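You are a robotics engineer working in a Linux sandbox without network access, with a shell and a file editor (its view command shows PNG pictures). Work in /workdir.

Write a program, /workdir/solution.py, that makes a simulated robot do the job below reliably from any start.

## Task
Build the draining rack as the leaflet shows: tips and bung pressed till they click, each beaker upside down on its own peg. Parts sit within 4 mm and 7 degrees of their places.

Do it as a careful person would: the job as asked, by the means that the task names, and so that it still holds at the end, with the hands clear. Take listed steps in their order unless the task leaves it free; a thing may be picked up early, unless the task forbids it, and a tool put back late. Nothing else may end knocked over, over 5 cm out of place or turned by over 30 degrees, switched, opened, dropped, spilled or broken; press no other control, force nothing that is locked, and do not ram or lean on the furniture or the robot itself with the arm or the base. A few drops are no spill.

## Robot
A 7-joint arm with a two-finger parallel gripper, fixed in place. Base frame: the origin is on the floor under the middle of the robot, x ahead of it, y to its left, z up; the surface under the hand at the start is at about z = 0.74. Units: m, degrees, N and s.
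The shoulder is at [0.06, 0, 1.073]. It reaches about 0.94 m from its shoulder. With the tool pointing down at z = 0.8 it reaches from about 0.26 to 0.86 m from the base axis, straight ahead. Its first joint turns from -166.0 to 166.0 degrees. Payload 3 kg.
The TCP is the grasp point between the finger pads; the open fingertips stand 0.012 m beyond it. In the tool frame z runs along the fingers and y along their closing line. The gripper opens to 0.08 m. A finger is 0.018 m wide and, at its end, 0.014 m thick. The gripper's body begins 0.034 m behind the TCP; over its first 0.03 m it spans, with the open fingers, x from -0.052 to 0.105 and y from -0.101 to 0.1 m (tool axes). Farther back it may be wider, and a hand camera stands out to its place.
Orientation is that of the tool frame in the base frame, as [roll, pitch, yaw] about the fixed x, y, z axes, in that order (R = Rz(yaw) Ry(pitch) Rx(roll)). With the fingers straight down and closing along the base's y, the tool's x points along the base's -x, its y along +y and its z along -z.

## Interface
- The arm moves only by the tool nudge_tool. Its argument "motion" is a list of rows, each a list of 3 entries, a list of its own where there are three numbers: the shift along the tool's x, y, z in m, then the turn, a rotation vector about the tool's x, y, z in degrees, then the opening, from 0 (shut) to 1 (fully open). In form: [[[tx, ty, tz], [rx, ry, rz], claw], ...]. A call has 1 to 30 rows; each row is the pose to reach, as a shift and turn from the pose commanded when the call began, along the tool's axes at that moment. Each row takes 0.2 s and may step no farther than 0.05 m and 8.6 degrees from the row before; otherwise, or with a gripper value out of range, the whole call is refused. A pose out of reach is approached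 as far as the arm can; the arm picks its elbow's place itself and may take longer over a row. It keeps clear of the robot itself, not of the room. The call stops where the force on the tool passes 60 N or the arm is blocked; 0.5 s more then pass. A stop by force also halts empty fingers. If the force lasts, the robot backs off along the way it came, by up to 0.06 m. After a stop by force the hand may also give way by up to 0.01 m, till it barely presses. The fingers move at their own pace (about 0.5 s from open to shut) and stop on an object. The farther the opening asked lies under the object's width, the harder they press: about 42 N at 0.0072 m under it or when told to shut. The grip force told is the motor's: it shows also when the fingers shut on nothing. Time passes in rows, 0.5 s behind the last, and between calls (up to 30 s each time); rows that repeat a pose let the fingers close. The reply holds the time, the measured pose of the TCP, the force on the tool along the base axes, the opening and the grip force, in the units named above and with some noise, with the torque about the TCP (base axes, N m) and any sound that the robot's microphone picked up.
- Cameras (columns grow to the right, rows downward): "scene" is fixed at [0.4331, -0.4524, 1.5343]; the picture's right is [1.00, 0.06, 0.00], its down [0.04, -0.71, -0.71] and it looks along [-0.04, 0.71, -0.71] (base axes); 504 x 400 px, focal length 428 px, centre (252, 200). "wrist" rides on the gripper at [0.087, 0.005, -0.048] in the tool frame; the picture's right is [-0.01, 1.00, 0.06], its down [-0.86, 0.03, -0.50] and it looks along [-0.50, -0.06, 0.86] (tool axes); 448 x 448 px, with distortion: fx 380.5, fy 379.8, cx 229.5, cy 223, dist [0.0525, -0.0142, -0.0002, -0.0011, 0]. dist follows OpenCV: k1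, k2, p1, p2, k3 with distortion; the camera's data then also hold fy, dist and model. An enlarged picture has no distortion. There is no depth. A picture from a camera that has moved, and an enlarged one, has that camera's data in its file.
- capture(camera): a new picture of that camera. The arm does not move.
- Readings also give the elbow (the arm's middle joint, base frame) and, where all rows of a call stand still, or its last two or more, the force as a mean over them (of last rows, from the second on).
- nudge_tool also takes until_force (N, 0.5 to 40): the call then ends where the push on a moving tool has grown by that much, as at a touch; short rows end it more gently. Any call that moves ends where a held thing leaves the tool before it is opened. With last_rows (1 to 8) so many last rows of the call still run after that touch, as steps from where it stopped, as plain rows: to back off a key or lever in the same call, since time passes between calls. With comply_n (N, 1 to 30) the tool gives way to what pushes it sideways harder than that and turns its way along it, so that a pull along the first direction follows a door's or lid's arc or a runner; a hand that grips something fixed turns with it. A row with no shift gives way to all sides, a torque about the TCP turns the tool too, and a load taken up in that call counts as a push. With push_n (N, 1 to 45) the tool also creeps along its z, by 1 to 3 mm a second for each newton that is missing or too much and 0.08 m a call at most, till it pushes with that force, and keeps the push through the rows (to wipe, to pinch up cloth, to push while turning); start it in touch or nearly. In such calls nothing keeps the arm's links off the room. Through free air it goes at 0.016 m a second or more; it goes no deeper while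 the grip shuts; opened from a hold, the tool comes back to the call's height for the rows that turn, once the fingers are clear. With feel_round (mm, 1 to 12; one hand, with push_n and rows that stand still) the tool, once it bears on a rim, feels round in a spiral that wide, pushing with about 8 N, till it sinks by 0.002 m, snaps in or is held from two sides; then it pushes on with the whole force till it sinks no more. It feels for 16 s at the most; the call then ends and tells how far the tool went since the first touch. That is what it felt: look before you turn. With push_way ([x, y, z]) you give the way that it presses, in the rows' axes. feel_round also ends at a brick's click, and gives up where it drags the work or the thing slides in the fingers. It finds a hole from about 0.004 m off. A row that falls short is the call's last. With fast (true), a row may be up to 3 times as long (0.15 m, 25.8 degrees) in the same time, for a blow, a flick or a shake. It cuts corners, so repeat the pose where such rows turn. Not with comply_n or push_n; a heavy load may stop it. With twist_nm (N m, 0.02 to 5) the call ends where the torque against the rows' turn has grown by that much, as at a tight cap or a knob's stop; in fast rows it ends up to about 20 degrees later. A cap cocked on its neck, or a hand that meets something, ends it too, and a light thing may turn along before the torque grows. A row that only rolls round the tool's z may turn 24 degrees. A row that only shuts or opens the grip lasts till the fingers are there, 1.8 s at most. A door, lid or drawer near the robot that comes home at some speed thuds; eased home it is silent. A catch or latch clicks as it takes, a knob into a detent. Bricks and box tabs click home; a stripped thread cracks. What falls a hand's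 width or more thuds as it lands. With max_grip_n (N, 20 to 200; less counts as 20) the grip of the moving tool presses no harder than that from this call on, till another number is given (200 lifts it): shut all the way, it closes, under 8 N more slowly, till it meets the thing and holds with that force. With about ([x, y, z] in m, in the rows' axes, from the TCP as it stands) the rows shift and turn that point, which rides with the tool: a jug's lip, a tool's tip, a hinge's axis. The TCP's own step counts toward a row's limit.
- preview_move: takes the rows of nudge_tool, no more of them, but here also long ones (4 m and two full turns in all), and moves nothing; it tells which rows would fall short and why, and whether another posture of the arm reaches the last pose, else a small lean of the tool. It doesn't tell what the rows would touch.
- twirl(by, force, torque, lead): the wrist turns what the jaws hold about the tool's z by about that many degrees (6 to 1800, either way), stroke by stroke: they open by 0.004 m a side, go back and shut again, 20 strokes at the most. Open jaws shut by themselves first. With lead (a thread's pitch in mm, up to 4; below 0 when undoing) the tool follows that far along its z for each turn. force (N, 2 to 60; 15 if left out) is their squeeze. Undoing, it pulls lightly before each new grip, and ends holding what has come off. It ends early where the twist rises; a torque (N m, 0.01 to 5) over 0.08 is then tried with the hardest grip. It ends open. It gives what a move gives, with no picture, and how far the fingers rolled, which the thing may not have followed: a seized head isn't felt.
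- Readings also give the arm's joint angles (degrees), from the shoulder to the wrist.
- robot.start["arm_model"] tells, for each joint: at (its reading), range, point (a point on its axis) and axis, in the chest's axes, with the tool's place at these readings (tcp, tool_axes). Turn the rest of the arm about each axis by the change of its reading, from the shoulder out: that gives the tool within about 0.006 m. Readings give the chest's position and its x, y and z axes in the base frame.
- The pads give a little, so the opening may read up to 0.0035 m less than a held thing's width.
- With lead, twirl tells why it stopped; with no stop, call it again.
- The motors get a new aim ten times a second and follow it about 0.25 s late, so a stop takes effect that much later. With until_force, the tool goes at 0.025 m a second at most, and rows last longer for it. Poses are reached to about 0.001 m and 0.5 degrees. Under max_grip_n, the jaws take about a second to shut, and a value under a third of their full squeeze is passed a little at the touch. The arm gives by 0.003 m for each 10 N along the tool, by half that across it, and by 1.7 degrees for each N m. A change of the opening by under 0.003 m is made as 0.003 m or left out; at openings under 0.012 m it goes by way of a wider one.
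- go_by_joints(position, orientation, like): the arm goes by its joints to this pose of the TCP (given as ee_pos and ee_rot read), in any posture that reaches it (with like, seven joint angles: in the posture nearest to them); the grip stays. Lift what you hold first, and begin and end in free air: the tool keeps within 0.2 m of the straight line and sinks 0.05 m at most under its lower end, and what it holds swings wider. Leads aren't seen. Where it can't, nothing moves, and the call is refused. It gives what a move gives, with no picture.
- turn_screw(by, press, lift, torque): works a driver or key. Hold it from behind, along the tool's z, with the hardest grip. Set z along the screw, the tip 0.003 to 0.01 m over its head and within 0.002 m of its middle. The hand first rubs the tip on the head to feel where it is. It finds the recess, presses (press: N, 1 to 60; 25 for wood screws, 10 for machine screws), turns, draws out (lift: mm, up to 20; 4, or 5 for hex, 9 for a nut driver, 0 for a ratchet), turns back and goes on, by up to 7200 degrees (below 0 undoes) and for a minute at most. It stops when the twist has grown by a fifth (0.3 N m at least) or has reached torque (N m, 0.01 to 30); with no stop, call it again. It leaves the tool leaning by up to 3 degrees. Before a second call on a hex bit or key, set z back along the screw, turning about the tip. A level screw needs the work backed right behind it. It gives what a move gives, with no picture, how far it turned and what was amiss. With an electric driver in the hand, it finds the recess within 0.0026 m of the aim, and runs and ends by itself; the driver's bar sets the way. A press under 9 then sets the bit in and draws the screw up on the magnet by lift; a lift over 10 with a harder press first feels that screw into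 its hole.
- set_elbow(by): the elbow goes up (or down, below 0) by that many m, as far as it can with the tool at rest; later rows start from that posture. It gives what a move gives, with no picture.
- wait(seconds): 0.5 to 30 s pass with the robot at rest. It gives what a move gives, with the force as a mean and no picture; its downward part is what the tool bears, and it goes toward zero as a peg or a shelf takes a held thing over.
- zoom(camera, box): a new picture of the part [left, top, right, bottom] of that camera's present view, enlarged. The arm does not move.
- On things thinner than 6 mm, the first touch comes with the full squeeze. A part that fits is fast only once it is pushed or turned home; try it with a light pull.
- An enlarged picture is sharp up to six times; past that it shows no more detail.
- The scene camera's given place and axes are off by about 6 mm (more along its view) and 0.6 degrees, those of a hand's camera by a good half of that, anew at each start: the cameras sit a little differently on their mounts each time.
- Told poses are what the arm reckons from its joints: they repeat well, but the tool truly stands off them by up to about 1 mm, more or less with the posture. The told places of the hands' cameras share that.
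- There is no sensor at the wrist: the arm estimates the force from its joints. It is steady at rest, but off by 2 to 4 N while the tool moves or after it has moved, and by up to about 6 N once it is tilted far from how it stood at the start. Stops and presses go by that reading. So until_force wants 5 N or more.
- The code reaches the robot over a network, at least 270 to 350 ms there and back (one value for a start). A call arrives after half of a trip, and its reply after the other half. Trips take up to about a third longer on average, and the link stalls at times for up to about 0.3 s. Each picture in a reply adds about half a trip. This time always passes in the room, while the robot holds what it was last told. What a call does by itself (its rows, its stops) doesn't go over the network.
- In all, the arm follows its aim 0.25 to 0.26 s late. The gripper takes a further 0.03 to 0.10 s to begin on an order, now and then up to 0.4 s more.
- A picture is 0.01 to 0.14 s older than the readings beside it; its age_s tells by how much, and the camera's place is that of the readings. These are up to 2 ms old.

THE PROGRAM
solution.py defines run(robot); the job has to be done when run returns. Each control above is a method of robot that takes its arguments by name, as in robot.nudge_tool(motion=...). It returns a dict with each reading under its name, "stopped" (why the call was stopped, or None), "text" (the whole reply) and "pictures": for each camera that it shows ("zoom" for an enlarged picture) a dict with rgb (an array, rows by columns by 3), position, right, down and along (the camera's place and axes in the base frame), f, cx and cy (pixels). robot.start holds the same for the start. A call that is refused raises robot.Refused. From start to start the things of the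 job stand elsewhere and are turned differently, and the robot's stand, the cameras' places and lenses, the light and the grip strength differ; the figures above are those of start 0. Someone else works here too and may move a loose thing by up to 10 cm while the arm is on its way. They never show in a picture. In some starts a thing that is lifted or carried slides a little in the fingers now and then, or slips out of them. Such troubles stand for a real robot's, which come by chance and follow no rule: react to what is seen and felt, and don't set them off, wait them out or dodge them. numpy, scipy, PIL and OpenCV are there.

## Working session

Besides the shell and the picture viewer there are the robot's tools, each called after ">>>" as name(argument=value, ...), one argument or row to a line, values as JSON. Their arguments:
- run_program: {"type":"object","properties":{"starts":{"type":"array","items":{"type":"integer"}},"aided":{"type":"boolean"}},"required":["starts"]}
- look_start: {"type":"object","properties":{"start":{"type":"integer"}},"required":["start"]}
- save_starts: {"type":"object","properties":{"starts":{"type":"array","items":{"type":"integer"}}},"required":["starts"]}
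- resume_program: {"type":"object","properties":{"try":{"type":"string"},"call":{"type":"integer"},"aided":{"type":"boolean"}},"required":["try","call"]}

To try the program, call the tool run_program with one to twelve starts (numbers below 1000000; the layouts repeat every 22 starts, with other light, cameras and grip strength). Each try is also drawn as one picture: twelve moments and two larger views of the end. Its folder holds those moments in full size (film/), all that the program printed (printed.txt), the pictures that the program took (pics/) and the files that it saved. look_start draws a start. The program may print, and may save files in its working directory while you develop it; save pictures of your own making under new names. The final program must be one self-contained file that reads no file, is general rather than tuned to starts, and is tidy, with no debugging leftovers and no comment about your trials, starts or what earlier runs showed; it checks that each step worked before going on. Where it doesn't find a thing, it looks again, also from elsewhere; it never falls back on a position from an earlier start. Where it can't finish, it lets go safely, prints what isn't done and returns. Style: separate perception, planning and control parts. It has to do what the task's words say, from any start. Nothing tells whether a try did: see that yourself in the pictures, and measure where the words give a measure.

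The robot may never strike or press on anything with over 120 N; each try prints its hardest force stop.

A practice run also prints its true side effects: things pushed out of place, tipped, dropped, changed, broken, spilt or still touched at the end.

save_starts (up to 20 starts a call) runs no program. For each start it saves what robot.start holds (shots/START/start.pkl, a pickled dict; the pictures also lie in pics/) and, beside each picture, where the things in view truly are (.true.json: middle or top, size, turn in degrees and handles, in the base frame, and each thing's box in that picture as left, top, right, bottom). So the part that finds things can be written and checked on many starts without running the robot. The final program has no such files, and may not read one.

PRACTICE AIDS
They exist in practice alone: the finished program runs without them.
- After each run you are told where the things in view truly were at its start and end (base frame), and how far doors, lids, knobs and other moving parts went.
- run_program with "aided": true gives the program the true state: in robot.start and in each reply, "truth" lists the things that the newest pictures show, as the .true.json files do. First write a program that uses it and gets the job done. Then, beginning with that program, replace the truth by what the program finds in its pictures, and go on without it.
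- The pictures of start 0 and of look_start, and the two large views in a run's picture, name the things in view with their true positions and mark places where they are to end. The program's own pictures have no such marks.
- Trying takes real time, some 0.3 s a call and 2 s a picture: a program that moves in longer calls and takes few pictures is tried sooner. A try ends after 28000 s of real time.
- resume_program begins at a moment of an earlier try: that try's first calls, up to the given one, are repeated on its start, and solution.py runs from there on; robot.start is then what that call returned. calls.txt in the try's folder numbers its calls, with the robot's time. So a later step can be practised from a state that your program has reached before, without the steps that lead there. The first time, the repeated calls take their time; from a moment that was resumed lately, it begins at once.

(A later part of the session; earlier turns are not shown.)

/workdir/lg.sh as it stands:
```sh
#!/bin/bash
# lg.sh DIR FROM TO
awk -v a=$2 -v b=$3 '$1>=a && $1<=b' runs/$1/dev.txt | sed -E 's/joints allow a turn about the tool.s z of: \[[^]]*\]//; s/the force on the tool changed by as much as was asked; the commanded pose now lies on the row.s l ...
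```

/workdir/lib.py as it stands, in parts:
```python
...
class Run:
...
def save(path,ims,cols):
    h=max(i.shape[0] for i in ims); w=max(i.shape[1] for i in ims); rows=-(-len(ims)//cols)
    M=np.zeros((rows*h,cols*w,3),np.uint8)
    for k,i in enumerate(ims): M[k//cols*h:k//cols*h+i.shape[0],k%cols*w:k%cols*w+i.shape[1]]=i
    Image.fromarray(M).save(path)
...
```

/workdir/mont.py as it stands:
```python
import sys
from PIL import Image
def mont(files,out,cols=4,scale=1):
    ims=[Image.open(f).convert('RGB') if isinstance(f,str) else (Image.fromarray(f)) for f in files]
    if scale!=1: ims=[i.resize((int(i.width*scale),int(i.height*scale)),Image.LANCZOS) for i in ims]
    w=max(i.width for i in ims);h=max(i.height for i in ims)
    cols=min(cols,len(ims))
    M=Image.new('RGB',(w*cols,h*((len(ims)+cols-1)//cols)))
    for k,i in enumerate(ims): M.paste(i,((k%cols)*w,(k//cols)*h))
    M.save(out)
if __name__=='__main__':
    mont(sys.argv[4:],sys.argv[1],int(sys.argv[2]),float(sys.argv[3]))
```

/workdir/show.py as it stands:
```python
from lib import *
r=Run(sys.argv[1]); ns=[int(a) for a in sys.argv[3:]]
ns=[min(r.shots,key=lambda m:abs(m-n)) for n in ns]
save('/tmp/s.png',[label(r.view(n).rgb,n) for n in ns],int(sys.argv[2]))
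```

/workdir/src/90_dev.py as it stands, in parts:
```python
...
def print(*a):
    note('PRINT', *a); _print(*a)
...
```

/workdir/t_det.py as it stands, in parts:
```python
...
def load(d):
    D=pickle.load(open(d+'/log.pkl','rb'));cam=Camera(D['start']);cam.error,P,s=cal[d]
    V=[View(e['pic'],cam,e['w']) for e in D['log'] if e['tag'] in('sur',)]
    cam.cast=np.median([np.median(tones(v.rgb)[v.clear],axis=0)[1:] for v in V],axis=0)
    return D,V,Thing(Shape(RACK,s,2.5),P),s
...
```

View /tmp/s.png

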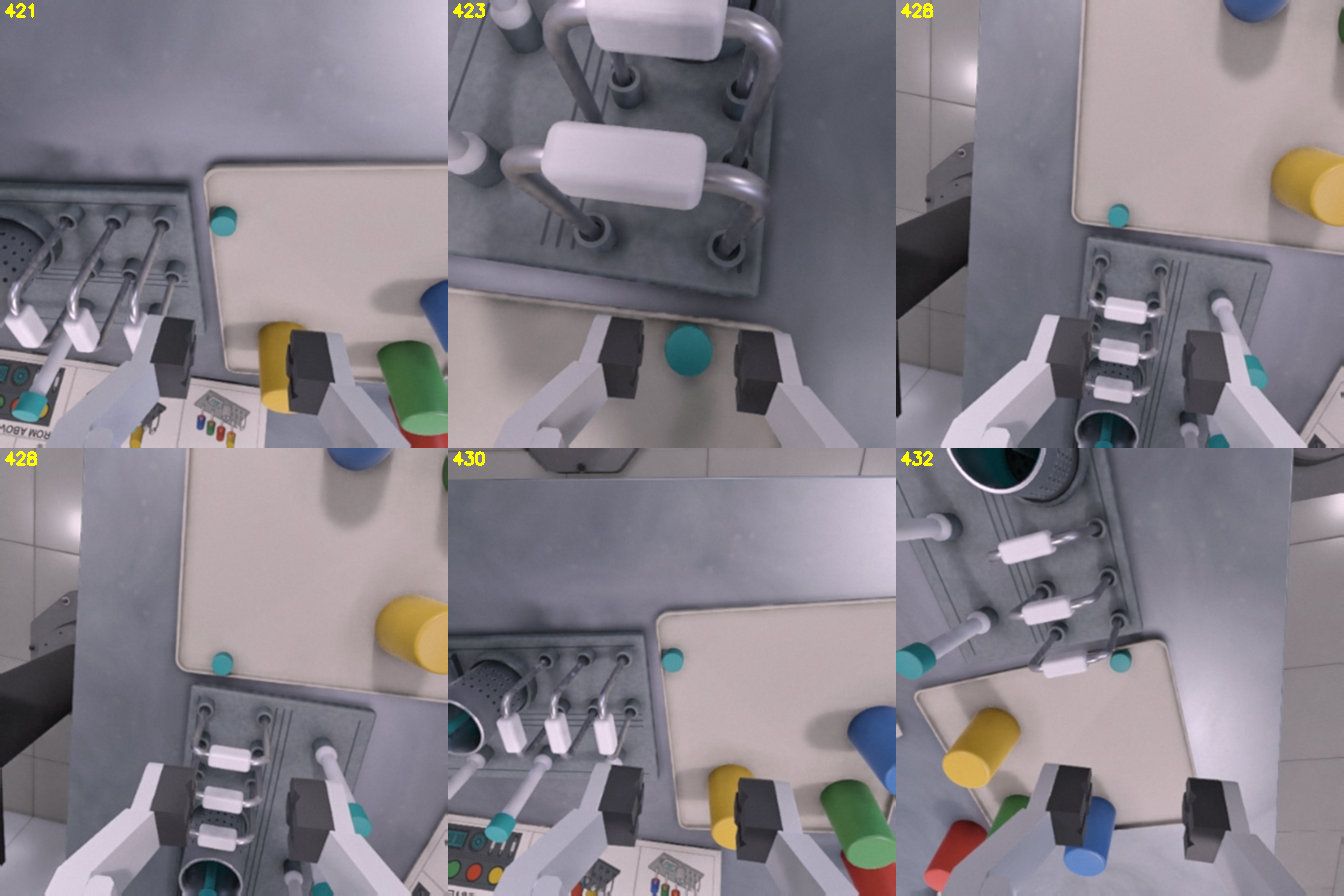

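```bash
cd /workdir && grep -n "PRINT\|TAKE" runs/014_start28/dev.txt | cut -c1-150 | head -14; ./lg.sh 014_start28 45 80 | grep -v found | cut -c1-200 | head -60
```

```text
68: 47 TAKE dish [564.   65.6 752.1] Seat tilt 0>0 cost 7.6 pitch 10 w 2 real 450
81: 59 PRINT Setback at the dish: the dish can't be fitted as it sits in the hand
92: 70 TAKE dish [561.   64.1 752.7] Seat tilt 1>0 cost 6.7 pitch 0 w 2 real 502
102: 80 PRINT Setback at the dish: the dish can't be fitted as it sits in the hand
113: 91 TAKE dish [560.4  66.7 753. ] Seat tilt 0>0 cost 6.7 pitch 0 w 2 real 533
123:101 PRINT Setback at the dish: the dish can't be fitted as it sits in the hand
134:112 TAKE dish [559.7  66.1 752.6] Seat tilt 1>0 cost 6.9 pitch 10 w 2 real 561
140:118 PRINT Setback at the dish: the arm was stopped: stopped in row 5: the force on the tool changed by as much as was asked; the commanded pose no
142:119 TAKE dish [561.   64.5 751.5] Seat tilt 1>0 cost 6.9 pitch 10 w 2 real 572
148:125 PRINT Setback at the dish: the arm was stopped: stopped in row 4: the force on the tool changed by as much as was asked; the commanded pose no
150:126 TAKE dish [562.5  64.9 751.5] Seat tilt 1>0 cost 6.9 pitch 10 w 2 real 583
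156:132 PRINT Setback at the dish: the arm was stopped: stopped in row 4: the force on the tool changed by as much as was asked; the commanded pose no
158:133 TAKE dish [563.2  65.  751.4] Seat tilt 1>0 cost 6.9 pitch 10 w 2 real 594
164:139 PRINT Setback at the dish: the arm was stopped: stopped in row 5: the force on the tool changed by as much as was asked; the commanded pose no
 46 > go_by 0 t114 [325.1 609.3 1030. ] F [0.7 1.5 0.8] w80.0 g0 j3 3
 47 missing [] level 737.6 scale 0.960 [137. 25.6 -124.1 78.9]
 47 missing [] level 737.6 scale 0.960 [137. 25.6 -124.1 78.9]
 47 TAKE dish [564. 65.6 752.1] Seat tilt 0>0 cost 7.6 pitch 10 w 2 real 450
 48 > nudge 18 t149 [544.6 5.9 915.4] F [1.5 1.4 -0.6] w80.0 g0 j3 -26
 50 > nudge 9 t152 [543.2 99.8 808.9] F [-0.1 -0.1 1.7] w11.0 g0 j3 -26
 51 update dish True 2 [0.8 -0.4 -0.4] [0.1 -0.6 -0.2] q 0.66 z 2.3 tilt 0.5
 52 > nudge 4 t155 [543.8 99.9 783.9] F [-0.5 1.3 1.7] w11.0 g0 j3 -24
 53 > nudge 6 {'until_force': 8} t157 [543.8 99.6 764.5] F [-1.3 0.3 0.8] w11.0 g0 j3 -22
 54 update dish True 3 [0. -0. -0.] [0. -0.1 0. ] q 0.65 z 2.3 tilt 0.6
 55 > nudge 2 {'max_grip_n': 25} t159 [543.8 99.5 764.6] F [-1.3 0.3 1. ] w2.3 g29 j3 -22
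 56 > nudge 5 t161 [543.4 99.6 794.7] F [0.2 1.2 -0.5] w2.3 g30 j3 -24
 57 hand dish w 2.3 | [0.4 -0.1 0.1] [-0. 0.3 0.1] q 0.76 | [0.2 -0.1 0.4] [0. 0.5 0.1] q 0.76 | [-4.4 -0.1 7.3] [-0.1 6.2 0.1] q 0.78
 58 > nudge 16 t166 [340.1 281.7 800.8] F [-0.7 0. 1.4] w2.0 g29 j3 -12
 59 hand dish w 2.0 | [1.1 0.3 0.4] [-0.1 0.8 0.3] q 0.47 | [-0.7 0.4 2.2] [-0. -0.1 -0.1] q 0.63 | [-3.1 0.4 7.8] [-0.1 7.8 -0.2] q 0.78
 59 rack [0.5 -0.9 -0.1] [0. -0. -0.1] q 0.80 s 0.20
 59 PRINT Setback at the dish: the dish can't be fitted as it sits in the hand
 60 > nudge 6 t168 [340.4 281.9 840.8] F [-0.6 0.8 -0.8] w2.0 g29 j3 -11
 61 hand dish w 2.0 | [-0.2 -0. -0. ] [-0. -0.3 0. ] q 0.67 | [-0.5 -0. 0.1] [0. -0.4 -0.1] q 0.67 | [2.6 -0. -4.2] [0. -3.4 -0. ] q 0.68
 62 > nudge 15 t173 [539. 98.2 795.7] F [0.7 0.6 0.1] w2.0 g29 j3 -23
 63 hand dish w 2.0 | [0. -0.2 0.1] [-0. -0.1 0.1] q 0.71 | [-0.3 -0.2 0.3] [0. -0.2 -0. ] q 0.73 | [2.8 -0.2 -4.1] [0. -3.4 0. ] q 0.76
 64 > nudge 10 {'until_force': 6} t176 [538.9 98.4 767.2] F [-0.1 1.4 1.7] w2.0 g29 j3 -20 stopped in row 9: TOUCH
 65 > nudge 2 t178 [538.9 98.4 767.1] F [-0.3 1.2 0.8] w12.2 g0 j3 -20
 66 > nudge 5 t180 [538.6 97.8 810.3] F [1.5 0.6 -0.6] w12.2 g0 j3 -25
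 68 > nudge 3 t182 [537.9 98.3 854.9] F [0.8 0.3 -0.6] w12.2 g0 j3 -29
 69 > go_by 0 t184 [545.8 5.9 911.3] F [0.7 3.4 -0.1] w12.2 g0 j3 -2
 70 update dish True 2 [-4.4 -1. 4.5] [-0.2 -0.1 -0.1] q 0.59 z 3.1 tilt 0.6
 70 TAKE dish [561. 64.1 752.7] Seat tilt 1>0 cost 6.7 pitch 0 w 2 real 502
 71 > nudge 13 t189 [552.3 88. 925.7] F [-0.5 0. 0.7] w12.2 g0 j3 2
 73 > nudge 8 t192 [543. 33.8 809.5] F [-0.2 0.6 0.8] w12.2 g0 j3 5
 74 update dish True 2 [-0.3 0.2 -0.1] [0.2 0.6 0.3] q 0.70 z 3.3 tilt 0.1
 75 > nudge 4 t194 [542.9 33.5 784.2] F [0. 0.9 1. ] w12.2 g0 j3 5
 76 > nudge 6 {'until_force': 8} t196 [542.8 33.5 765.3] F [-0.2 0. 2.9] w12.2 g0 j3 4
 77 update dish True 3 [-0.1 -0. 0.1] [-0. 0.2 -0. ] q 0.68 z 3.3 tilt 0.3
 78 > nudge 2 {'max_grip_n': 25} t198 [542.9 33.5 765.4] F [-0.1 0. 2.7] w2.0 g27 j3 4
 79 > nudge 5 t200 [542.7 33.3 795.2] F [0.5 1. -1.2] w2.0 g27 j3 6
 80 hand dish w 2.0 | [0. 0.2 0. ] [0. 0.2 -0. ] q 0.74 | [0.1 0.2 -0. ] [-0. 0.3 0. ] q 0.74 | [9.5 0.3 6.5] [-0.1 20.1 -0.1] q 0.90
 80 PRINT Setback at the dish: the dish can't be fitted as it sits in the hand
```

```bash
cd /workdir && python3 - <<'E'
import pickle,glob,re
for d in sorted(glob.glob('runs/01[2-4]*')):
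    D=pickle.load(open(d+'/dev.pkl','rb'))
    for i,(n,k,r) in enumerate(D['calls']):
        s=r.get('stopped')
        if s and 'as much as' not in s: print(d[5:],i+1,s[:110],[l for l in r['text'].split('\n') if l.startswith('stops so')])
E
```

```text
012_start2 76 stopped in row 3: it sank and bears again, or is held from two sides; the commanded pose is now the measured o []
012_start2 83 stopped in row 3: it sank and bears again, or is held from two sides; the commanded pose is now the measured o []
012_start2 90 stopped in row 3: it sank and bears again, or is held from two sides; the commanded pose is now the measured o []
012_start2 97 stopped in row 3: it sank and bears again, or is held from two sides; the commanded pose is now the measured o []
012_start2 124 stopped in row 3: it sank and bears again, or is held from two sides; the commanded pose is now the measured o []
012_start2 131 stopped in row 3: it sank and bears again, or is held from two sides; the commanded pose is now the measured o []
012_start2 138 stopped in row 3: it sank and bears again, or is held from two sides; the commanded pose is now the measured o []
012_start2 145 stopped in row 3: it sank and bears again, or is held from two sides; the commanded pose is now the measured o []
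012_start2 171 stopped in row 3: it sank and bears again, or is held from two sides; the commanded pose is now the measured o []
012_start2 178 stopped in row 3: it sank and bears again, or is held from two sides; the commanded pose is now the measured o []
012_start2 185 stopped in row 3: it sank and bears again, or is held from two sides; the commanded pose is now the measured o []
012_start2 192 stopped in row 3: it sank and bears again, or is held from two sides; the commanded pose is now the measured o []
012_start2 220 stopped in row 3: it sank and bears again, or is held from two sides; the commanded pose is now the measured o []
012_start2 227 stopped in row 3: it sank and bears again, or is held from two sides; the commanded pose is now the measured o []
012_start2 234 stopped in row 3: it sank and bears again, or is held from two sides; the commanded pose is now the measured o []
012_start2 241 stopped in row 3: it sank and bears again, or is held from two sides; the commanded pose is now the measured o []
012_start5 50 stopped in row 5: the held thing left the tool; the commanded pose is now the measured one []
012_start5 289 stopped in row 5: the held thing left the tool; the commanded pose is now the measured one []
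012_start5 395 stopped in row 3: the force on the tool passed its limit at 66 N (the readings are from after the stop); the c ['stops so far: 1, the hardest at 66 N']
012_start6 452 stopped in row 3: the force on the tool passed its limit at 62 N (the readings are from after the stop); the c ['stops so far: 1, the hardest at 62 N']
013_start5 372 stopped in row 2: the force on the tool passed its limit at 68 N (the readings are from after the stop); the c ['stops so far: 1, the hardest at 68 N']
013_start5 441 stopped in row 6: the held thing left the tool; the commanded pose is now the measured one ['stops so far: 1, the hardest at 68 N']
013_start7 427 stopped in row 2: the force on the tool passed its limit at 75 N (the readings are from after the stop); the c ['stops so far: 1, the hardest at 75 N']
014_start25 351 stopped in row 3: the force on the tool passed its limit at 60 N (the readings are from after the stop); the c ['stops so far: 1, the hardest at 60 N']
014_start29 90 stopped in row 3: the force on the tool passed its limit at 110 N (the readings are from after the stop); the  ['stops so far: 1, the hardest at 110 N']
014_start30 387 stopped in row 15: the held thing left the tool; the commanded pose is now the measured one []
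```

```bash
cd /workdir && ./lg.sh 014_start29 74 100 | cut -c1-200; python3 show.py 014_start28 3 54 57 59 77 80 101
```

```text
 74 > nudge 12 t200 [426.6 516.6 926.1] F [-0.2 -0.3 2.1] w63.0 g0 j3 17
 76 > nudge 13 t204 [364.7 509.4 821.3] F [0.2 0.3 -0.5] w29.0 g0 j3 -1
 77 update bung True 2 [0.1 0.5 -0.2] [0.5 0.6 -1.4] q 0.65 z 4.3 tilt 1.3
 78 > nudge 4 t207 [365.2 509.5 795.5] F [0.5 -0.2 0.4] w29.0 g0 j3 -2
 79 > nudge 7 {'until_force': 8} t209 [365.1 509.6 775.1] F [0.2 -2.6 1.6] w29.0 g0 j3 -2
 80 update bung True 3 [0.4 -0.3 0.1] [-1.1 -0.7 -2.5] q 0.61 z 4.5 tilt 0.4
 81 > nudge 2 {'max_grip_n': 200} t211 [365. 509.5 775.1] F [0.1 -2.6 1.5] w18.6 g37 j3 -2
 82 > nudge 5 t213 [364.9 509.3 804.9] F [-0.3 0.2 -1.9] w18.6 g37 j3 -2
 83 hand bung w 18.6 | [-0.1 -0.3 -0. ] [0. 0. 0.] q 0.72 | [-0.1 -0.3 -0. ] [0. -0. 0.] q 0.73 | [-1.5 -0.3 1.2] [0.1 0.8 0. ] q 0.74
 84 > nudge 15 t218 [417. 44.3 808.1] F [0.9 0.8 1. ] w18.6 g37 j3 -24
 85 hand bung w 18.6 | [0.1 -0.2 0.1] [0. 0. 0.] q 0.59 | [0.1 -0.2 0.1] [0. 0. 0.] q 0.61 | [0.4 -0.2 0. ] [0. 0.3 -0. ] q 0.57
 85 rack [0.6 0.4 0.1] [-0. -0. -0.2] q 0.80 s 0.09
 86 > nudge 2 t220 [417.2 45.9 802. ] F [0.2 0.2 0.1] w18.6 g38 j3 -24
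 87 > nudge 7 {'until_force': 7} t222 [417.5 45.5 788.8] F [0.6 -0.1 1.4] w18.6 g37 j3 -25 stopped in row 6: TOUCH
 87 touch [0.2 0.1 0.9] [-0. -0. 0.2]
 88 > nudge 3 t223 [417.8 45.5 788.4] F [-4.3 -2.8 18.1] w18.6 g37 j3 -24
 89 > nudge 3 t225 [417.9 45.6 787.9] F [-6.4 -3.6 33.1] w18.6 g37 j3 -24
 90 > nudge 3 t226 [418.2 46.3 786.1] F [-2.5 -2.8 -0.9] w18.8 g37 j3 -24 stopped in row 3: the force on the tool passed its limit at 110 N (the readings are from after the stop)
 91 > nudge 1 t227 [418.3 46.3 785.9] F [-1.9 -0.2 0.6] w19.0 g37 j3 -24
 91 pressed [1. 0.9 -2. ] [0.2 -0.2 0.2] False
 92 > nudge 2 t229 [418.3 46.3 785.9] F [-0.5 0.9 -0.6] w29.0 g0 j3 -24
 93 > nudge 6 t231 [418. 45.6 836.7] F [0.8 -0.1 -1.1] w29.0 g0 j3 -28
 95 > nudge 2 t233 [417.6 45.7 866.3] F [0.8 -0.5 -0.5] w29.0 g0 j3 -27
 96 > go_by 0 t237 [479.9 31.5 936.6] F [0.6 0.3 1.4] w29.0 g0 j3 -1
 97 rack [-0.2 0.2 0.1] [-0. -0. 0.3] q 0.58 s 0.57
 97 update bung True 2 [-0.5 -0.8 2.9] [-0. 0.4 -0.5] q 0.68 z 18.2 tilt 0.3
 97 TOP PRESS [0.2 0.8 0.3] False
 98 > nudge 2 t240 [479.9 31.5 936.6] F [0.6 0.4 1.4] w0.0 g29 j3 -1
 99 > nudge 13 t243 [418.3 45.2 815.9] F [-0.6 1. -1. ] w0.0 g28 j3 3
100 > nudge 9 {'until_force': 7} t245 [418.2 45.3 803.1] F [0.6 -0.5 0.4] w0.0 g29 j3 2 stopped in row 6: TOUCH
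```

View /tmp/s.png

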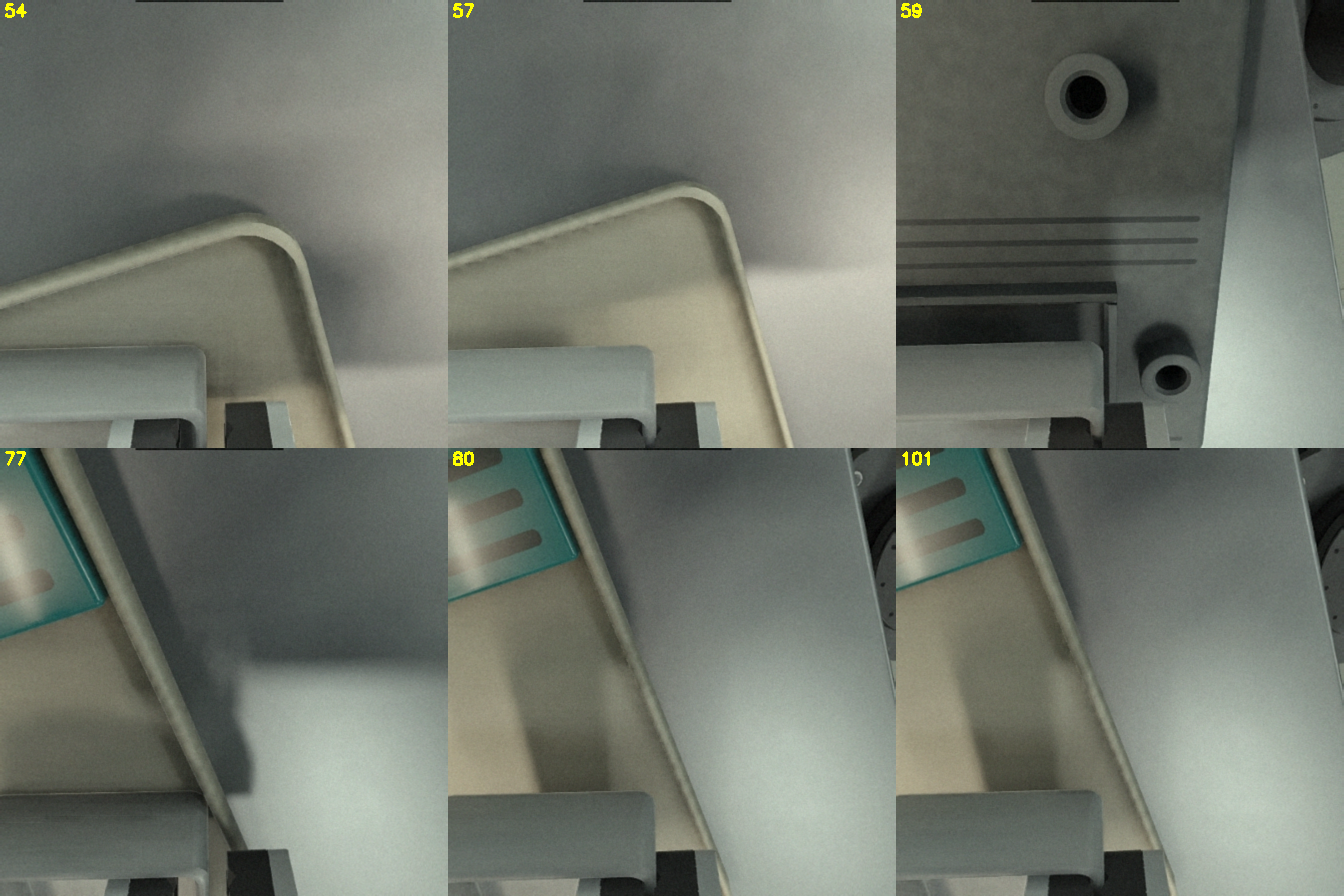

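```bash
cd /workdir && python3 - <<'E'
import pickle,numpy as np
np.set_printoptions(precision=1,suppress=True)
D=pickle.load(open('runs/014_start29/dev.pkl','rb'))
for i in (88,89,90):
    n,k,r=D['calls'][i-1]; print(np.array([m[0] for m in k['motion']])*1000); 
print(r['text'])
E
./lg.sh 014_start29 100 112 | cut -c1-170;echo; ./lg.sh 014_start25 345 358 | cut -c1-190; echo; ./lg.sh 013_start7 423 430 | cut -c1-190; echo; ./lg.sh 013_start5 368 375 | cut -c1-190; cat hands.py
```

```text
[[-0.3 -0.   2. ]
 [-0.6 -0.   4. ]
 [-0.9 -0.1  5.9]]
[[-0.2  0.2  2. ]
 [-0.3  0.4  4. ]
 [-0.5  0.7  6. ]]
[[0.  0.3 1.4]
 [0.  0.6 2.7]
 [0.  0.9 4.1]]
time_s: 226.3
ee_pos: [0.4182, 0.0463, 0.7861]
ee_rot: [-180.0, -8.7, -101.8]
force: [-2.5, -2.8, -0.9]
wrist_torque: [-0.22, -0.1, -0.08]
grip_width: 0.0188
finger_force: 37.2
joint angles: [33.1, 13.1, -23.7, 159.2, -13.4, 12.3, -55.2]
elbow: [0.1998, 0.0519, 1.364]
joints allow a turn about the tool's z of: [230.0, -170.0]
chest position: [0.0002, 0.0001, 1.0728]
chest axes: [[1.0, 0.0, -0.0001], [0.0, 1.0, -0.0001], [0.0001, 0.0001, 1.0]]
stops so far: 1, the hardest at 110 N
stopped in row 3: the force on the tool passed its limit at 110 N (the readings are from after the stop); the commanded pose is now the measured one
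100 > nudge 9 {'until_force': 7} t245 [418.2 45.3 803.1] F [0.6 -0.5 0.4] w0.0 g29 j3 2 stopped in row 6: TOUCH
101 > nudge 3 t247 [419.2 45.5 801.7] F [-1.6 0.8 13.6] w0.0 g29 j3 2
102 > nudge 3 t248 [418.9 45.6 800.8] F [-5.9 -2.8 34.6] w0.0 g29 j3 2 heard: snap
103 > nudge 2 t249 [419. 45.5 800.9] F [-1.4 -0.4 7.1] w0.0 g29 j3 2
104 > nudge 5 t251 [418.9 46. 838.8] F [0.6 -0.1 -1.1] w0.0 g29 j3 4
105 > nudge 2 t253 [419. 46. 838.7] F [0.6 -0.2 -1.1] w30.0 g0 j3 4
107 > nudge 13 t257 [478.8 31.3 939.3] F [1.1 0. 1.3] w30.0 g0 j3 -2
108 rack [0.7 0.3 0.1] [-0. -0. 0.2] q 0.60 s 0.70
108 update bung True 2 [1.1 0.1 -0.4] [0.1 -0. 0. ] q 0.65 z 17.2 tilt 0.3
108 SEATED bung 0 True q 0.65 [0.1 -0.3 0.3] tilt 0.3
108 TAKE grate [429.3 -224.4 769.8] Seat tilt 0>0 cost 1.0 pitch 10 w 11 real 506
109 > nudge 10 t261 [445.4 -284.8 932.5] F [-0.8 1.1 0.3] w30.0 g0 j3 -22
111 > nudge 13 t265 [430.2 -224.2 831.5] F [0.3 -0.5 -0.1] w20.0 g0 j3 -26
112 update grate True 2 [0.4 0.2 0.2] [0.8 -0.9 0. ] q 0.64 z 3.6 tilt 0.9

345 > nudge 2 t678 [601.5 63.2 880.1] F [0.9 1.9 0.6] w17.8 g28 j3 -6
346 > nudge 7 {'until_force': 7} t680 [602.2 63.1 870.5] F [0. -0.1 3. ] w17.8 g28 j3 -5 stopped in row 5: TOUCH
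346 touch [0.7 -0.7 6.9] [-0. -0. 0.1]
347 > nudge 3 t682 [602.6 63.3 869.1] F [-2. 0.9 12.1] w17.8 g28 j3 -5
348 > nudge 3 t683 [603.2 63.9 868.1] F [-2.6 0.7 21.9] w17.8 g28 j3 -5
349 > nudge 3 t685 [602.4 63.6 866.1] F [-1.7 2. 24.8] w17.8 g28 j3 -5
350 > nudge 3 t686 [603.8 63. 865.7] F [-2. 3.1 31.8] w17.8 g28 j3 -5
351 > nudge 3 t688 [601.5 63.8 861.5] F [-1.3 1.1 3.4] w17.8 g28 j3 -5 heard: snap stopped in row 3: the force on the tool passed its limit at 60 N (the readings are from after the stop)
352 > nudge 1 t689 [601.7 63.9 861.6] F [-0.3 0.9 1.5] w17.8 g28 j3 -5
352 pressed [0.2 0.1 -2. ] [0.2 -0.7 0.1] True
353 > nudge 2 t690 [601.6 63.5 860.8] F [0.4 0.5 -0.1] w27.9 g0 j3 -5
354 > nudge 6 t692 [601.9 63.7 909.6] F [-0.7 0.9 -3.4] w27.9 g0 j3 -5
356 > nudge 11 t696 [541.8 93.2 1014. ] F [-0.7 -0.3 -3.2] w27.9 g0 j3 -5
357 rack [0.2 -0.1 -0. ] [-0. 0. 0.1] q 0.69 s 0.68
357 update tip True 2 [-1.3 0.6 1.4] [-0.8 -0.3 0.3] q 0.78 z 100.9 tilt 0.4
357 SEATED tip 0 True q 0.78 [0.1 -0.5 0.2] tilt 0.4
357 TAKE tip [460.7 333.5 754. ] Seat tilt 1>0 cost 1.2 pitch 0 w 19 real 973
358 > nudge 10 t700 [463.6 362.4 924.3] F [0.9 -0.6 -0.5] w27.9 g0 j3 9

423 > nudge 5 t750 [468.7 560.5 797.3] F [-0.5 0.2 -0.8] w17.9 g38 j3 13
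424 hand tip w 17.9 | [0.2 0.2 0.1] [-0. 0.1 -0. ] q 0.84 | [-0. 0.2 0.3] [-0. 0. 0.] q 0.87 | [-0.4 0.2 0.4] [-0. -1.1 0. ] q 0.84
425 > nudge 17 t754 [507.5 69.6 875. ] F [-0.9 0.1 18.7] w18.0 g37 j3 9
426 hand tip w 18.0 | [-0. 0.1 -0. ] [0. 0.2 -0. ] q 0.77 | [0.1 0.1 -0.1] [0. 0.3 0. ] q 0.78 | [1.1 0.1 -0.5] [0. 2.7 0. ] q 0.89
426 rack [-0.2 3.5 2. ] [-0. -0. 0.1] q 0.73 s 0.52
426 peg [-0.1 0.7 0. ] [-0.3 0.6 0. ] q 0.19
427 > nudge 2 t757 [509.6 80.3 864.5] F [-0.3 -1.2 7.1] w18.9 g37 j3 10 stopped in row 2: the force on the tool passed its limit at 75 N (the readings are from after the stop)
427 PRINT tip 4: the arm was stopped: stopped in row 2: the force on the tool passed its limit at 75 N (the readings are from after the stop); the commanded pose is now the measured one
428 > nudge 6 t759 [509.1 81.1 902.6] F [0.2 -0.1 0.6] w18.9 g37 j3 10
429 > nudge 15 t762 [467.7 561.4 792.3] F [0.1 0.7 0.3] w18.7 g37 j3 13
430 hand tip w 18.7 | [0.1 -0. 0. ] [0. 0. -0.] q 0.05 | [-0.1 -0.1 -3.5] [0. 0. -0.] q 0.18 | [1.3 -0. -6.4] [-0.1 24.8 -0.2] q 0.58

368 > nudge 3 t684 [512.3 456.6 864.9] F [-1. -1.2 12.4] w18.8 g47 j3 -0
369 > nudge 3 t686 [512.3 457.1 863.9] F [-1.1 -1.5 20.7] w18.8 g47 j3 -0
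370 > nudge 3 t687 [512.9 457. 862.4] F [-0.9 -0.5 28.1] w18.8 g48 j3 -0
371 > nudge 3 t688 [513.3 457.2 861.4] F [-1.9 -0.3 35.6] w18.8 g46 j3 -0
372 > nudge 3 t690 [512.4 456.9 857.8] F [-2.3 -1.4 5.1] w18.8 g47 j3 0 heard: snap stopped in row 2: the force on the tool passed its limit at 68 N (the readings are from after the stop)
373 > nudge 1 t691 [512.4 457. 857.8] F [-2.1 -1. 4.8] w18.8 g47 j3 0
373 pressed [1.1 1. -0.6] [0.6 -0.2 0.1] True
374 > nudge 2 t693 [512.3 456.9 857.8] F [-0.5 -0.2 0. ] w28.9 g0 j3 0
375 > nudge 6 t695 [512.7 456.6 905.7] F [1.5 -1. 0.7] w28.9 g0 j3 0
import sys,re,glob
for d in sys.argv[1:]:
    for l in open(d+'/dev.txt'):
        if ' hand ' in l:
            q=[float(x) for x in re.findall(r'q (\d\.\d+)',l)]
            sc=[q[0],q[1]-.04,q[2]-.14]; k=sc.index(max(sc))
            v=[float(x) for x in re.findall(r'-?\d+\.\d*',l.split('|')[1+k])][:6]
            if k and max(map(abs,v))>1.2 or max(q)<.45: print(d[-8:],k,re.sub(r' +',' ',l.strip()).replace('[ ','['))
```

```bash
cd /workdir && grep -c "TOP PRESS" runs/01[2-4]*/dev.txt | grep -v ":0"; grep "TOP PRESS" runs/014*/dev.txt; ./lg.sh 012_start5 388 397 | cut -c1-170; ./lg.sh 012_start6 446 453 | cut -c1-170;  python3 - <<'E'
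import pickle,glob,numpy as np
np.set_printoptions(precision=1,suppress=True,linewidth=200)
for d in sorted(glob.glob('runs/014*')):
    D=pickle.load(open(d+'/dev.pkl','rb')); C=[c[2] for c in D['calls'] if 'ee_pos' in c[2]]
    out=[]
    for i,r in enumerate(C):
        if 'snap' in r.get('heard',''):
            out.append('%.0f>%.0f dz%.1f'%(C[i-1]['force'][2],r['force'][2],1000*(C[i-1]['ee_pos'][2]-r['ee_pos'][2])))
            g=r['finger_force']
    print(d[-7:],'grip',g if out else 0,out)
print(D['start']['arm_model']['range'])
E
```

```text
runs/013_start2/dev.txt:2
runs/013_start7/dev.txt:1
runs/014_start26/dev.txt:1
runs/014_start29/dev.txt:1
runs/014_start26/dev.txt: 96 TOP PRESS [0.5 1.1 1.1] False
runs/014_start29/dev.txt: 97 TOP PRESS [0.2 0.8 0.3] False
388 hand tip w 18.8 | [0.1 0. -0. ] [-0.1 -0. 0. ] q 0.82 | [0.1 0. -0.1] [-0.1 -0.1 0. ] q 0.82
389 > nudge 13 t738 [512. 455.1 882.5] F [0. 0.5 -0.2] w18.8 g47 j3 26
390 hand tip w 18.8 | [-0.1 0. -0. ] [-0. 0.1 -0. ] q 0.85 | [-0.1 0. -0.1] [-0.1 0.3 -0. ] q 0.85
390 rack [-0.2 -0.2 0. ] [-0. 0. -0.] q 0.81 s 0.23
390 peg [-0.2 -0.1 -0. ] [0.2 0. -0. ] tilt 1.0
391 > nudge 2 t740 [512. 455.1 873. ] F [0.1 0.6 1.1] w18.8 g47 j3 25
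392 > nudge 7 {'until_force': 7} t742 [512.4 456. 865.8] F [-0.3 0.6 3.1] w18.8 g47 j3 25 stopped in row 5: TOUCH
392 touch [0.3 1.3 7.3] [-0.2 -0. 0.1]
393 > nudge 3 t743 [513.2 456. 864. ] F [-1.9 -0.8 16. ] w18.8 g47 j3 25
394 > nudge 3 t745 [513. 457. 862.1] F [-1.9 -1.1 26.8] w18.8 g47 j3 25
395 > nudge 3 t746 [513.2 457.4 857.9] F [-1.8 -0.6 1.7] w18.8 g47 j3 25 heard: snap stopped in row 3: the force on the tool passed its limit at 66 N (the readings are fr
396 > nudge 1 t747 [513.2 457.5 857.9] F [-2.1 -1. 2.3] w18.8 g47 j3 25 
396 pressed [1.1 2.8 -0.6] [0.2 -0.1 0.2] True
397 > nudge 2 t749 [513.1 457.3 857.8] F [-0.3 0.2 -1.6] w28.9 g0 j3 25 
446 > nudge 4 t822 [440.4 238.3 876.1] F [-2.8 1.9 0.4] w27.9 g0 j3 -0
447 > nudge 6 {'until_force': 8} t824 [440.5 238.6 857.6] F [-3.2 0.7 -0.5] w27.9 g0 j3 -0
448 update tip True 3 [0.1 -0.1 -0.2] [-0.7 0. -1. ] q 0.72 z 103.1 tilt 1.7
449 > nudge 2 {'max_grip_n': 200} t826 [440.4 238.6 857.7] F [-3.3 0.6 -0.4] w17.8 g66 j3 -0
450 > nudge 5 t828 [440.4 239.1 887.6] F [-1. 1.1 -1.5] w17.8 g66 j3 0
451 hand tip w 17.8 | [0.1 0.1 -0.2] [0. 0.1 -0. ] q 0.53 | [1.4 0.2 -1. ] [-0. 1.2 0. ] q 0.65
452 > nudge 3 t830 [450.8 258.2 847.4] F [-1.3 1.6 1.9] w19.1 g66 j3 0 stopped in row 3: the force on the tool passed its limit at 62 N (the readings are from after the s
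452 PRINT tip 3: the arm was stopped: stopped in row 3: the force on the tool passed its limit at 62 N (the readings are from after the stop); the commanded pose is now t
453 > nudge 6 t832 [451.2 258.3 886.7] F [-2.9 1. -0.4] w19.1 g66 j3 1 
start23 grip 23.1 ['15>10 dz5.8', '30>31 dz3.9', '32>32 dz3.7', '31>32 dz4.3', '30>27 dz6.1']
start24 grip 49.1 ['12>19 dz4.0', '14>18 dz3.8', '6>9 dz4.6', '10>10 dz4.2', '8>11 dz4.5']
start25 grip 28.0 ['29>27 dz5.3', '32>3 dz4.2', '24>26 dz3.4', '20>27 dz4.2', '26>24 dz4.1']
start26 grip 21.2 ['31>38 dz0.9', '33>33 dz4.2', '33>35 dz3.7', '31>33 dz4.1']
start27 grip 48.7 ['2>-3 dz14.0', '2>-1 dz14.1', '10>13 dz4.5', '9>11 dz4.7', '9>12 dz4.6']
start28 grip 0 []
start29 grip 37.2 ['14>35 dz0.9', '6>11 dz3.9', '11>15 dz5.0', '2>-2 dz13.9', '1>0 dz14.6']
start30 grip 39.9 ['14>28 dz1.1', '10>13 dz4.7']
start32 grip 38.4 ['28>30 dz1.6', '0>-3 dz15.0', '0>-1 dz15.9', '0>2 dz18.6', '1>-0 dz18.3']
start33 grip 53.9 ['32>28 dz6.1', '12>14 dz5.8', '21>21 dz4.0', '10>12 dz4.9', '16>20 dz5.0']
start34 grip 0 []
start35 grip 43.3 ['34>42 dz1.1', '16>20 dz3.8', '11>13 dz5.1', '9>14 dz3.9', '11>14 dz4.5']
[[-164.0, 164.0], [-99.0, 99.0], [-164.0, 164.0], [6.0, 174.0], [-164.0, 164.0], [-33.0, 179.0], [-209.0, 119.0]]
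```

```bash
cd /workdir && sed -n 86,92p runs/014_start29/calls.txt | cut -c1-150; cat > solution.py <<'E'
import numpy as np
def run(robot):
    r=robot.start
    print(r['ee_pos'],r['force'])
    for k in range(12):
        r=robot.nudge_tool(motion=[[[0,0.00011*s,0.0005*s],[0,0,0],0] for s in (0.5,1)])
        print(k,r['ee_pos'],r['ee_rot'],r['force'],r['wrist_torque'],r['grip_width'],r.get('heard'),r['stopped'])
        if r['stopped'] or r['force'][2]>56: break
    robot.capture(camera='wrist')
    robot.zoom(camera='scene',box=[200,120,320,220])
E
```

```text
86 219.6 s nudge_tool
87 221.7 s nudge_tool
88 223.2 s nudge_tool
89 224.7 s nudge_tool
90 226.3 s nudge_tool
91 227.4 s nudge_tool
92 228.9 s nudge_tool
```

>>> resume_program(
  try="014_start29",
  call=89,
)

```text
start 29: the program ran to its end; ended at 234 s after 8 calls; force stops 1, the hardest at 118 N; side effects: rack base is still touched; rack bung is still touched; picture: runs/015_start29/film.png
truly, at the start (base frame, m): rack base middle [0.464, 0.18, 0.764], turned -92.0 degrees; plate hoop middle [0.517, -0.041, 0.797], turned -83.0 degrees; plate hoop middle [0.522, -0.089, 0.797], turned -83.0 degrees; plate hoop middle [0.528, -0.136, 0.797], turned -83.0 degrees; cup peg middle [0.598, -0.043, 0.801], turned -83.0 degrees; yellow beaker middle [0.548, 0.549, 0.786], turned 117.0 degrees; cup peg middle [0.605, -0.1, 0.801], turned -83.0 degrees; red beaker middle [0.456, 0.616, 0.786], turned 74.0 degrees; cup peg middle [0.601, -0.132, 0.8], turned -99.0 degrees; green beaker middle [0.582, 0.465, 0.786], turned 10.0 degrees; cup peg middle [0.621, -0.195, 0.8], turned 2.0 degrees; blue beaker middle [0.657, 0.583, 0.782], turned -147.0 degrees; chopstick pot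 middle [0.283, 0.588, 0.787], turned -147.0 degrees; pot insert middle [0.565, -0.209, 0.802], turned -68.0 degrees; sponge dish middle [0.43, -0.117, 0.764], turned 170.0 degrees; dish grate middle [0.429, -0.224, 0.77], turned -70.0 degrees
truly, at the end (base frame, m): rack base middle [0.464, 0.18, 0.764], turned -92.0 degrees; cup peg middle [0.598, -0.043, 0.801], turned -83.0 degrees; yellow beaker middle [0.548, 0.549, 0.786], turned 117.0 degrees; cup peg middle [0.605, -0.1, 0.801], turned -83.0 degrees; red beaker middle [0.456, 0.616, 0.786], turned 74.0 degrees; cup peg middle [0.601, -0.132, 0.8], turned -99.0 degrees; green beaker middle [0.582, 0.465, 0.786], turned 10.0 degrees; cup peg middle [0.621, -0.195, 0.8], turned 2.0 degrees; blue beaker middle [0.657, 0.583, 0.782], turned -147.0 degrees; chopstick pot middle [0.283, 0.588, 0.787], turned -147.0 degrees; sponge dish middle [0.42, 0.108, 0.776], turned -92.0 degrees; peg tip middle [0.38, 0.626, 0.76], turned 17.0 degrees; peg tip middle [0.411, 0.546, 0.76], turned 113.0 degrees; peg tip middle [0.469, 0.562, 0.76], turned 143.0 degrees; peg tip middle [0.429, 0.486, 0.76], turned -117.0 degrees; drain bung middle [0.418, 0.045, 0.779], turned -41.0 degrees
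[0.4177, 0.0455, 0.7877] [-6.4, -3.6, 33.1]
0 [0.4177, 0.0455, 0.7876] [-179.8, -8.7, -101.9] [-6.7, -3.7, 33.3] [-0.04, 0.14, -0.16] 0.0186 None None
1 [0.4177, 0.0455, 0.7875] [-179.8, -8.7, -101.9] [-7.5, -4.2, 36.8] [-0.06, 0.14, -0.16] 0.0186 None None
2 [0.4177, 0.0455, 0.7874] [-179.7, -8.6, -101.9] [-5.4, -3.0, 36.1] [-0.04, 0.11, -0.16] 0.0186 None None
3 [0.4178, 0.0456, 0.7872] [-179.6, -8.6, -101.9] [-5.9, -3.2, 38.5] [-0.06, 0.11, -0.16] 0.0186 None None
4 [0.4178, 0.0456, 0.7872] [-179.6, -8.6, -102.0] [-5.9, -3.2, 38.9] [-0.07, 0.11, -0.16] 0.0186 None None
5 [0.4185, 0.0455, 0.7861] [-179.8, -8.6, -101.8] [1.5, 0.5, -1.6] [-0.08, 0.11, -0.07] 0.0186 None stopped in row 2: the force on the tool passed its limit at 118 N (the readings are from after the stop); the commanded pose is now the measured one
```

```bash
cd /workdir && ./lg.sh 014_start26 84 104 | cut -c1-150; ./lg.sh 014_start35 70 100 | grep -A8 "touch" | cut -c1-150|tail -12; ls runs/015_start29/pics | tail -4; python3 - <<'E'
from lib import *
r=Run('014_start29')
fs=sorted(glob.glob('runs/015_start29/pics/*.png'))[-2:]
save('/tmp/s.png',[np.array(Image.open(r.files[85]).convert('RGB'))]+[np.array(Image.open(f).convert('RGB')) for f in fs],3)
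E
```

```text
 84 > nudge 2 t219 [498. -25.9 806.6] F [0. 0.7 -0.5] w20.5 g21 j3 -7
 85 > nudge 7 {'until_force': 7} t221 [498.2 -26.5 792.8] F [-0.2 0.2 0.6] w20.5 g21 j3 -6 stopped in row 6: TOUCH
 85 touch [0.1 -0.3 0.5] [0.3 0.3 -0.2]
 86 > nudge 3 t222 [498.5 -26.6 792.4] F [-3.3 -0.5 16. ] w20.5 g21 j3 -6
 87 > nudge 3 t224 [498.7 -27. 791.3] F [-7.2 -0.7 29.3] w20.7 g21 j3 -6
 88 > nudge 3 t225 [498.3 -26.8 788.4] F [-3.8 -2.6 29.8] w20.7 g21 j3 -6
 89 > nudge 3 t227 [498.4 -26.5 787.5] F [-6.5 -3. 38. ] w20.7 g21 j3 -6
 90 > nudge 3 t228 [498.4 -26.5 787.9] F [-0.4 -2.4 1. ] w20.7 g21 j3 -6
 90 pressed [0.3 -0.3 -4.4] [0.2 0.4 -0.3] False
 91 > nudge 2 t230 [499.1 -25.9 787.6] F [0.4 0.6 0.7] w30.7 g0 j3 -6
 92 > nudge 5 t231 [498.3 -25.8 834.8] F [0. -1.5 0.3] w30.7 g0 j3 -9
 94 > nudge 30 t239 [525.9 -42.9 927.1] F [-0.3 -0.6 -1. ] w30.7 g0 j3 2
 95 > nudge 5 t241 [529.4 -47.5 940.1] F [0.1 -0.1 0.1] w30.7 g0 j3 0
 96 rack [0.8 -0.3 -0.5] [-0. -0. -0.2] q 0.73 s 0.70
 96 update bung True 2 [-0.3 -0.1 4.9] [0.7 0.3 1. ] q 0.71 z 19.2 tilt 1.1
 96 TOP PRESS [0.5 1.1 1.1] False
 97 > nudge 2 t243 [529.3 -47.6 940. ] F [0.1 -0.2 0.2] w0.0 g16 j3 0
 98 > nudge 30 t250 [506.4 -30.9 851.3] F [-0.6 -1.2 1.3] w0.0 g16 j3 -6
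 99 > nudge 8 t253 [498.3 -26.5 816.9] F [0. -1.1 -0.1] w0.0 g16 j3 -12
100 > nudge 9 {'until_force': 7} t255 [498.5 -27.3 801.8] F [-1.1 0.2 1.8] w0.0 g16 j3 -10 stopped in row 6: TOUCH
101 > nudge 3 t256 [498.4 -27.2 801.6] F [-3.6 -0.5 15.3] w0.0 g17 j3 -10
102 > nudge 3 t258 [498.5 -27.3 801.5] F [-8.4 -0.5 31.4] w0.0 g16 j3 -10
103 > nudge 3 t259 [498.1 -27.6 800.6] F [-10.1 -1.3 38.3] w0.0 g17 j3 -10 heard: snap
104 > nudge 3 t261 [498.1 -27.6 800.7] F [1.6 -1.4 2.6] w0.0 g16 j3 -10
 85 touch [-0.9 -0.2 0.3] [0.1 0.2 0.1]
 86 > nudge 3 t218 [324.3 327.4 790.7] F [-0.7 -3.5 18.3] w20.3 g43 j3 -15
 87 > nudge 3 t219 [324.6 327.2 790.4] F [-4.4 -4.6 34.4] w20.3 g44 j3 -14
 88 > nudge 3 t221 [324.5 327.2 789.3] F [-3.3 -6.8 41.9] w20.3 g43 j3 -14 heard: snap
 89 > nudge 3 t222 [324.5 327.3 789.3] F [-0.1 -1. 1.5] w20.3 g43 j3 -14
 89 pressed [-0.4 -0.1 -1.3] [0.1 0. -0.1] True
 90 > nudge 2 t224 [324.5 327.3 789.4] F [0.2 -1. 1.5] w30.4 g0 j3 -14
 91 > nudge 5 t226 [323.6 327.1 835.4] F [0.9 -0.5 0.3] w30.4 g0 j3 -22
 93 > nudge 2 t228 [323.5 327.2 865.7] F [-0.1 -1.6 0.1] w30.4 g0 j3 -24
117_wrist.json
117_wrist.png
118_zoom.json
118_zoom.png
```

View /tmp/s.png

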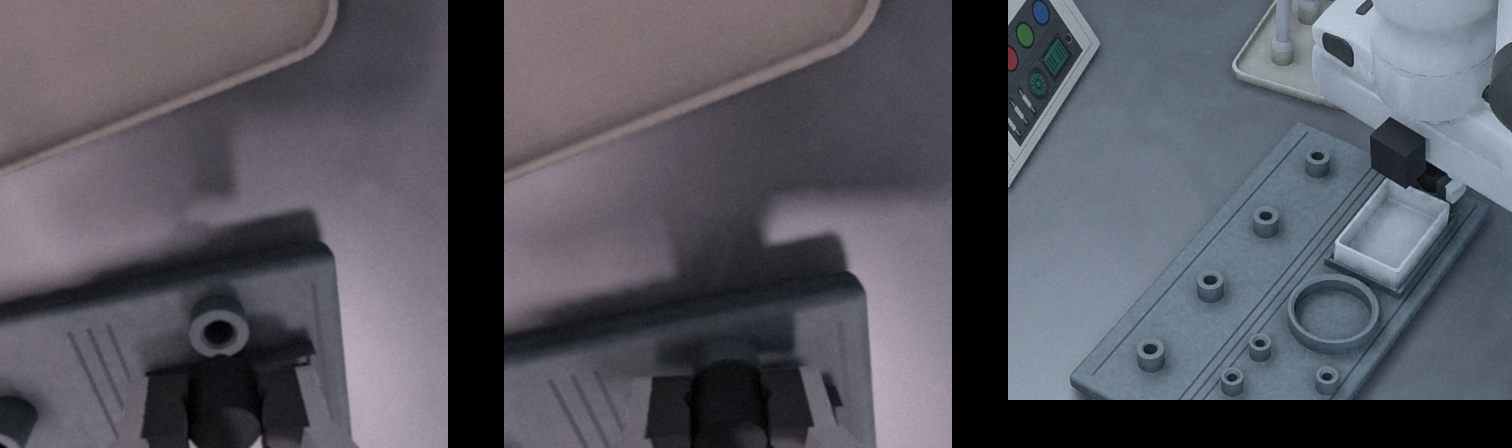

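```bash
cd /workdir && cat > pr_head.py <<'E'
import numpy as np
from scipy.spatial.transform import Rotation as Ro
np.set_printoptions(precision=1,suppress=True)
class A:
    def __init__(s,robot): s.robot=robot; s.r=robot.start; s.claw=0; s.R=Ro.from_euler('xyz',s.r['ee_rot'],degrees=True).as_matrix()
    def go(s,d,n=2,tag='',rot=(0,0,0),**k):
        v=s.R.T@np.array(d)/1000; w=s.R.T@np.array(rot,float)
        s.r=r=s.robot.nudge_tool(motion=[[(v*(i+1)/n).tolist(),(w*(i+1)/n).tolist(),s.claw] for i in range(n)],**k)
        s.R=Ro.from_rotvec(rot,degrees=True).as_matrix()@s.R
        print(tag,np.array(r['ee_pos'])*1000,r['force'],r['wrist_torque'],r['grip_width'],r.get('heard',''),(r['stopped'] or '')[17:75])
        return r
    def ramp(s,step=1,top=50,n=30):
        for k in range(n):
            r=s.go((0,0,-step))
            if r['stopped'] or r['force'][2]>top or r.get('heard'): break
E
cat pr_head.py > solution.py; cat >> solution.py <<'E'
def run(robot):
    a=A(robot)
    a.claw=0.36; a.go((0,0,0)); a.go((0,0,30),4); a.claw=0; a.go((0,0,0))
    a.go((0,0,0),3,rot=a.R@np.array([0,-8.7,0]) if (a.R@Ro.from_rotvec([0,-8.7,0],degrees=True).as_matrix())[2,2]<-0.999 else a.R@np.array([0,8.7,0])); print(a.r['ee_rot'])
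    a.go((0,0,-12),3); a.ramp(1)
E
```

```text
(no output)
```

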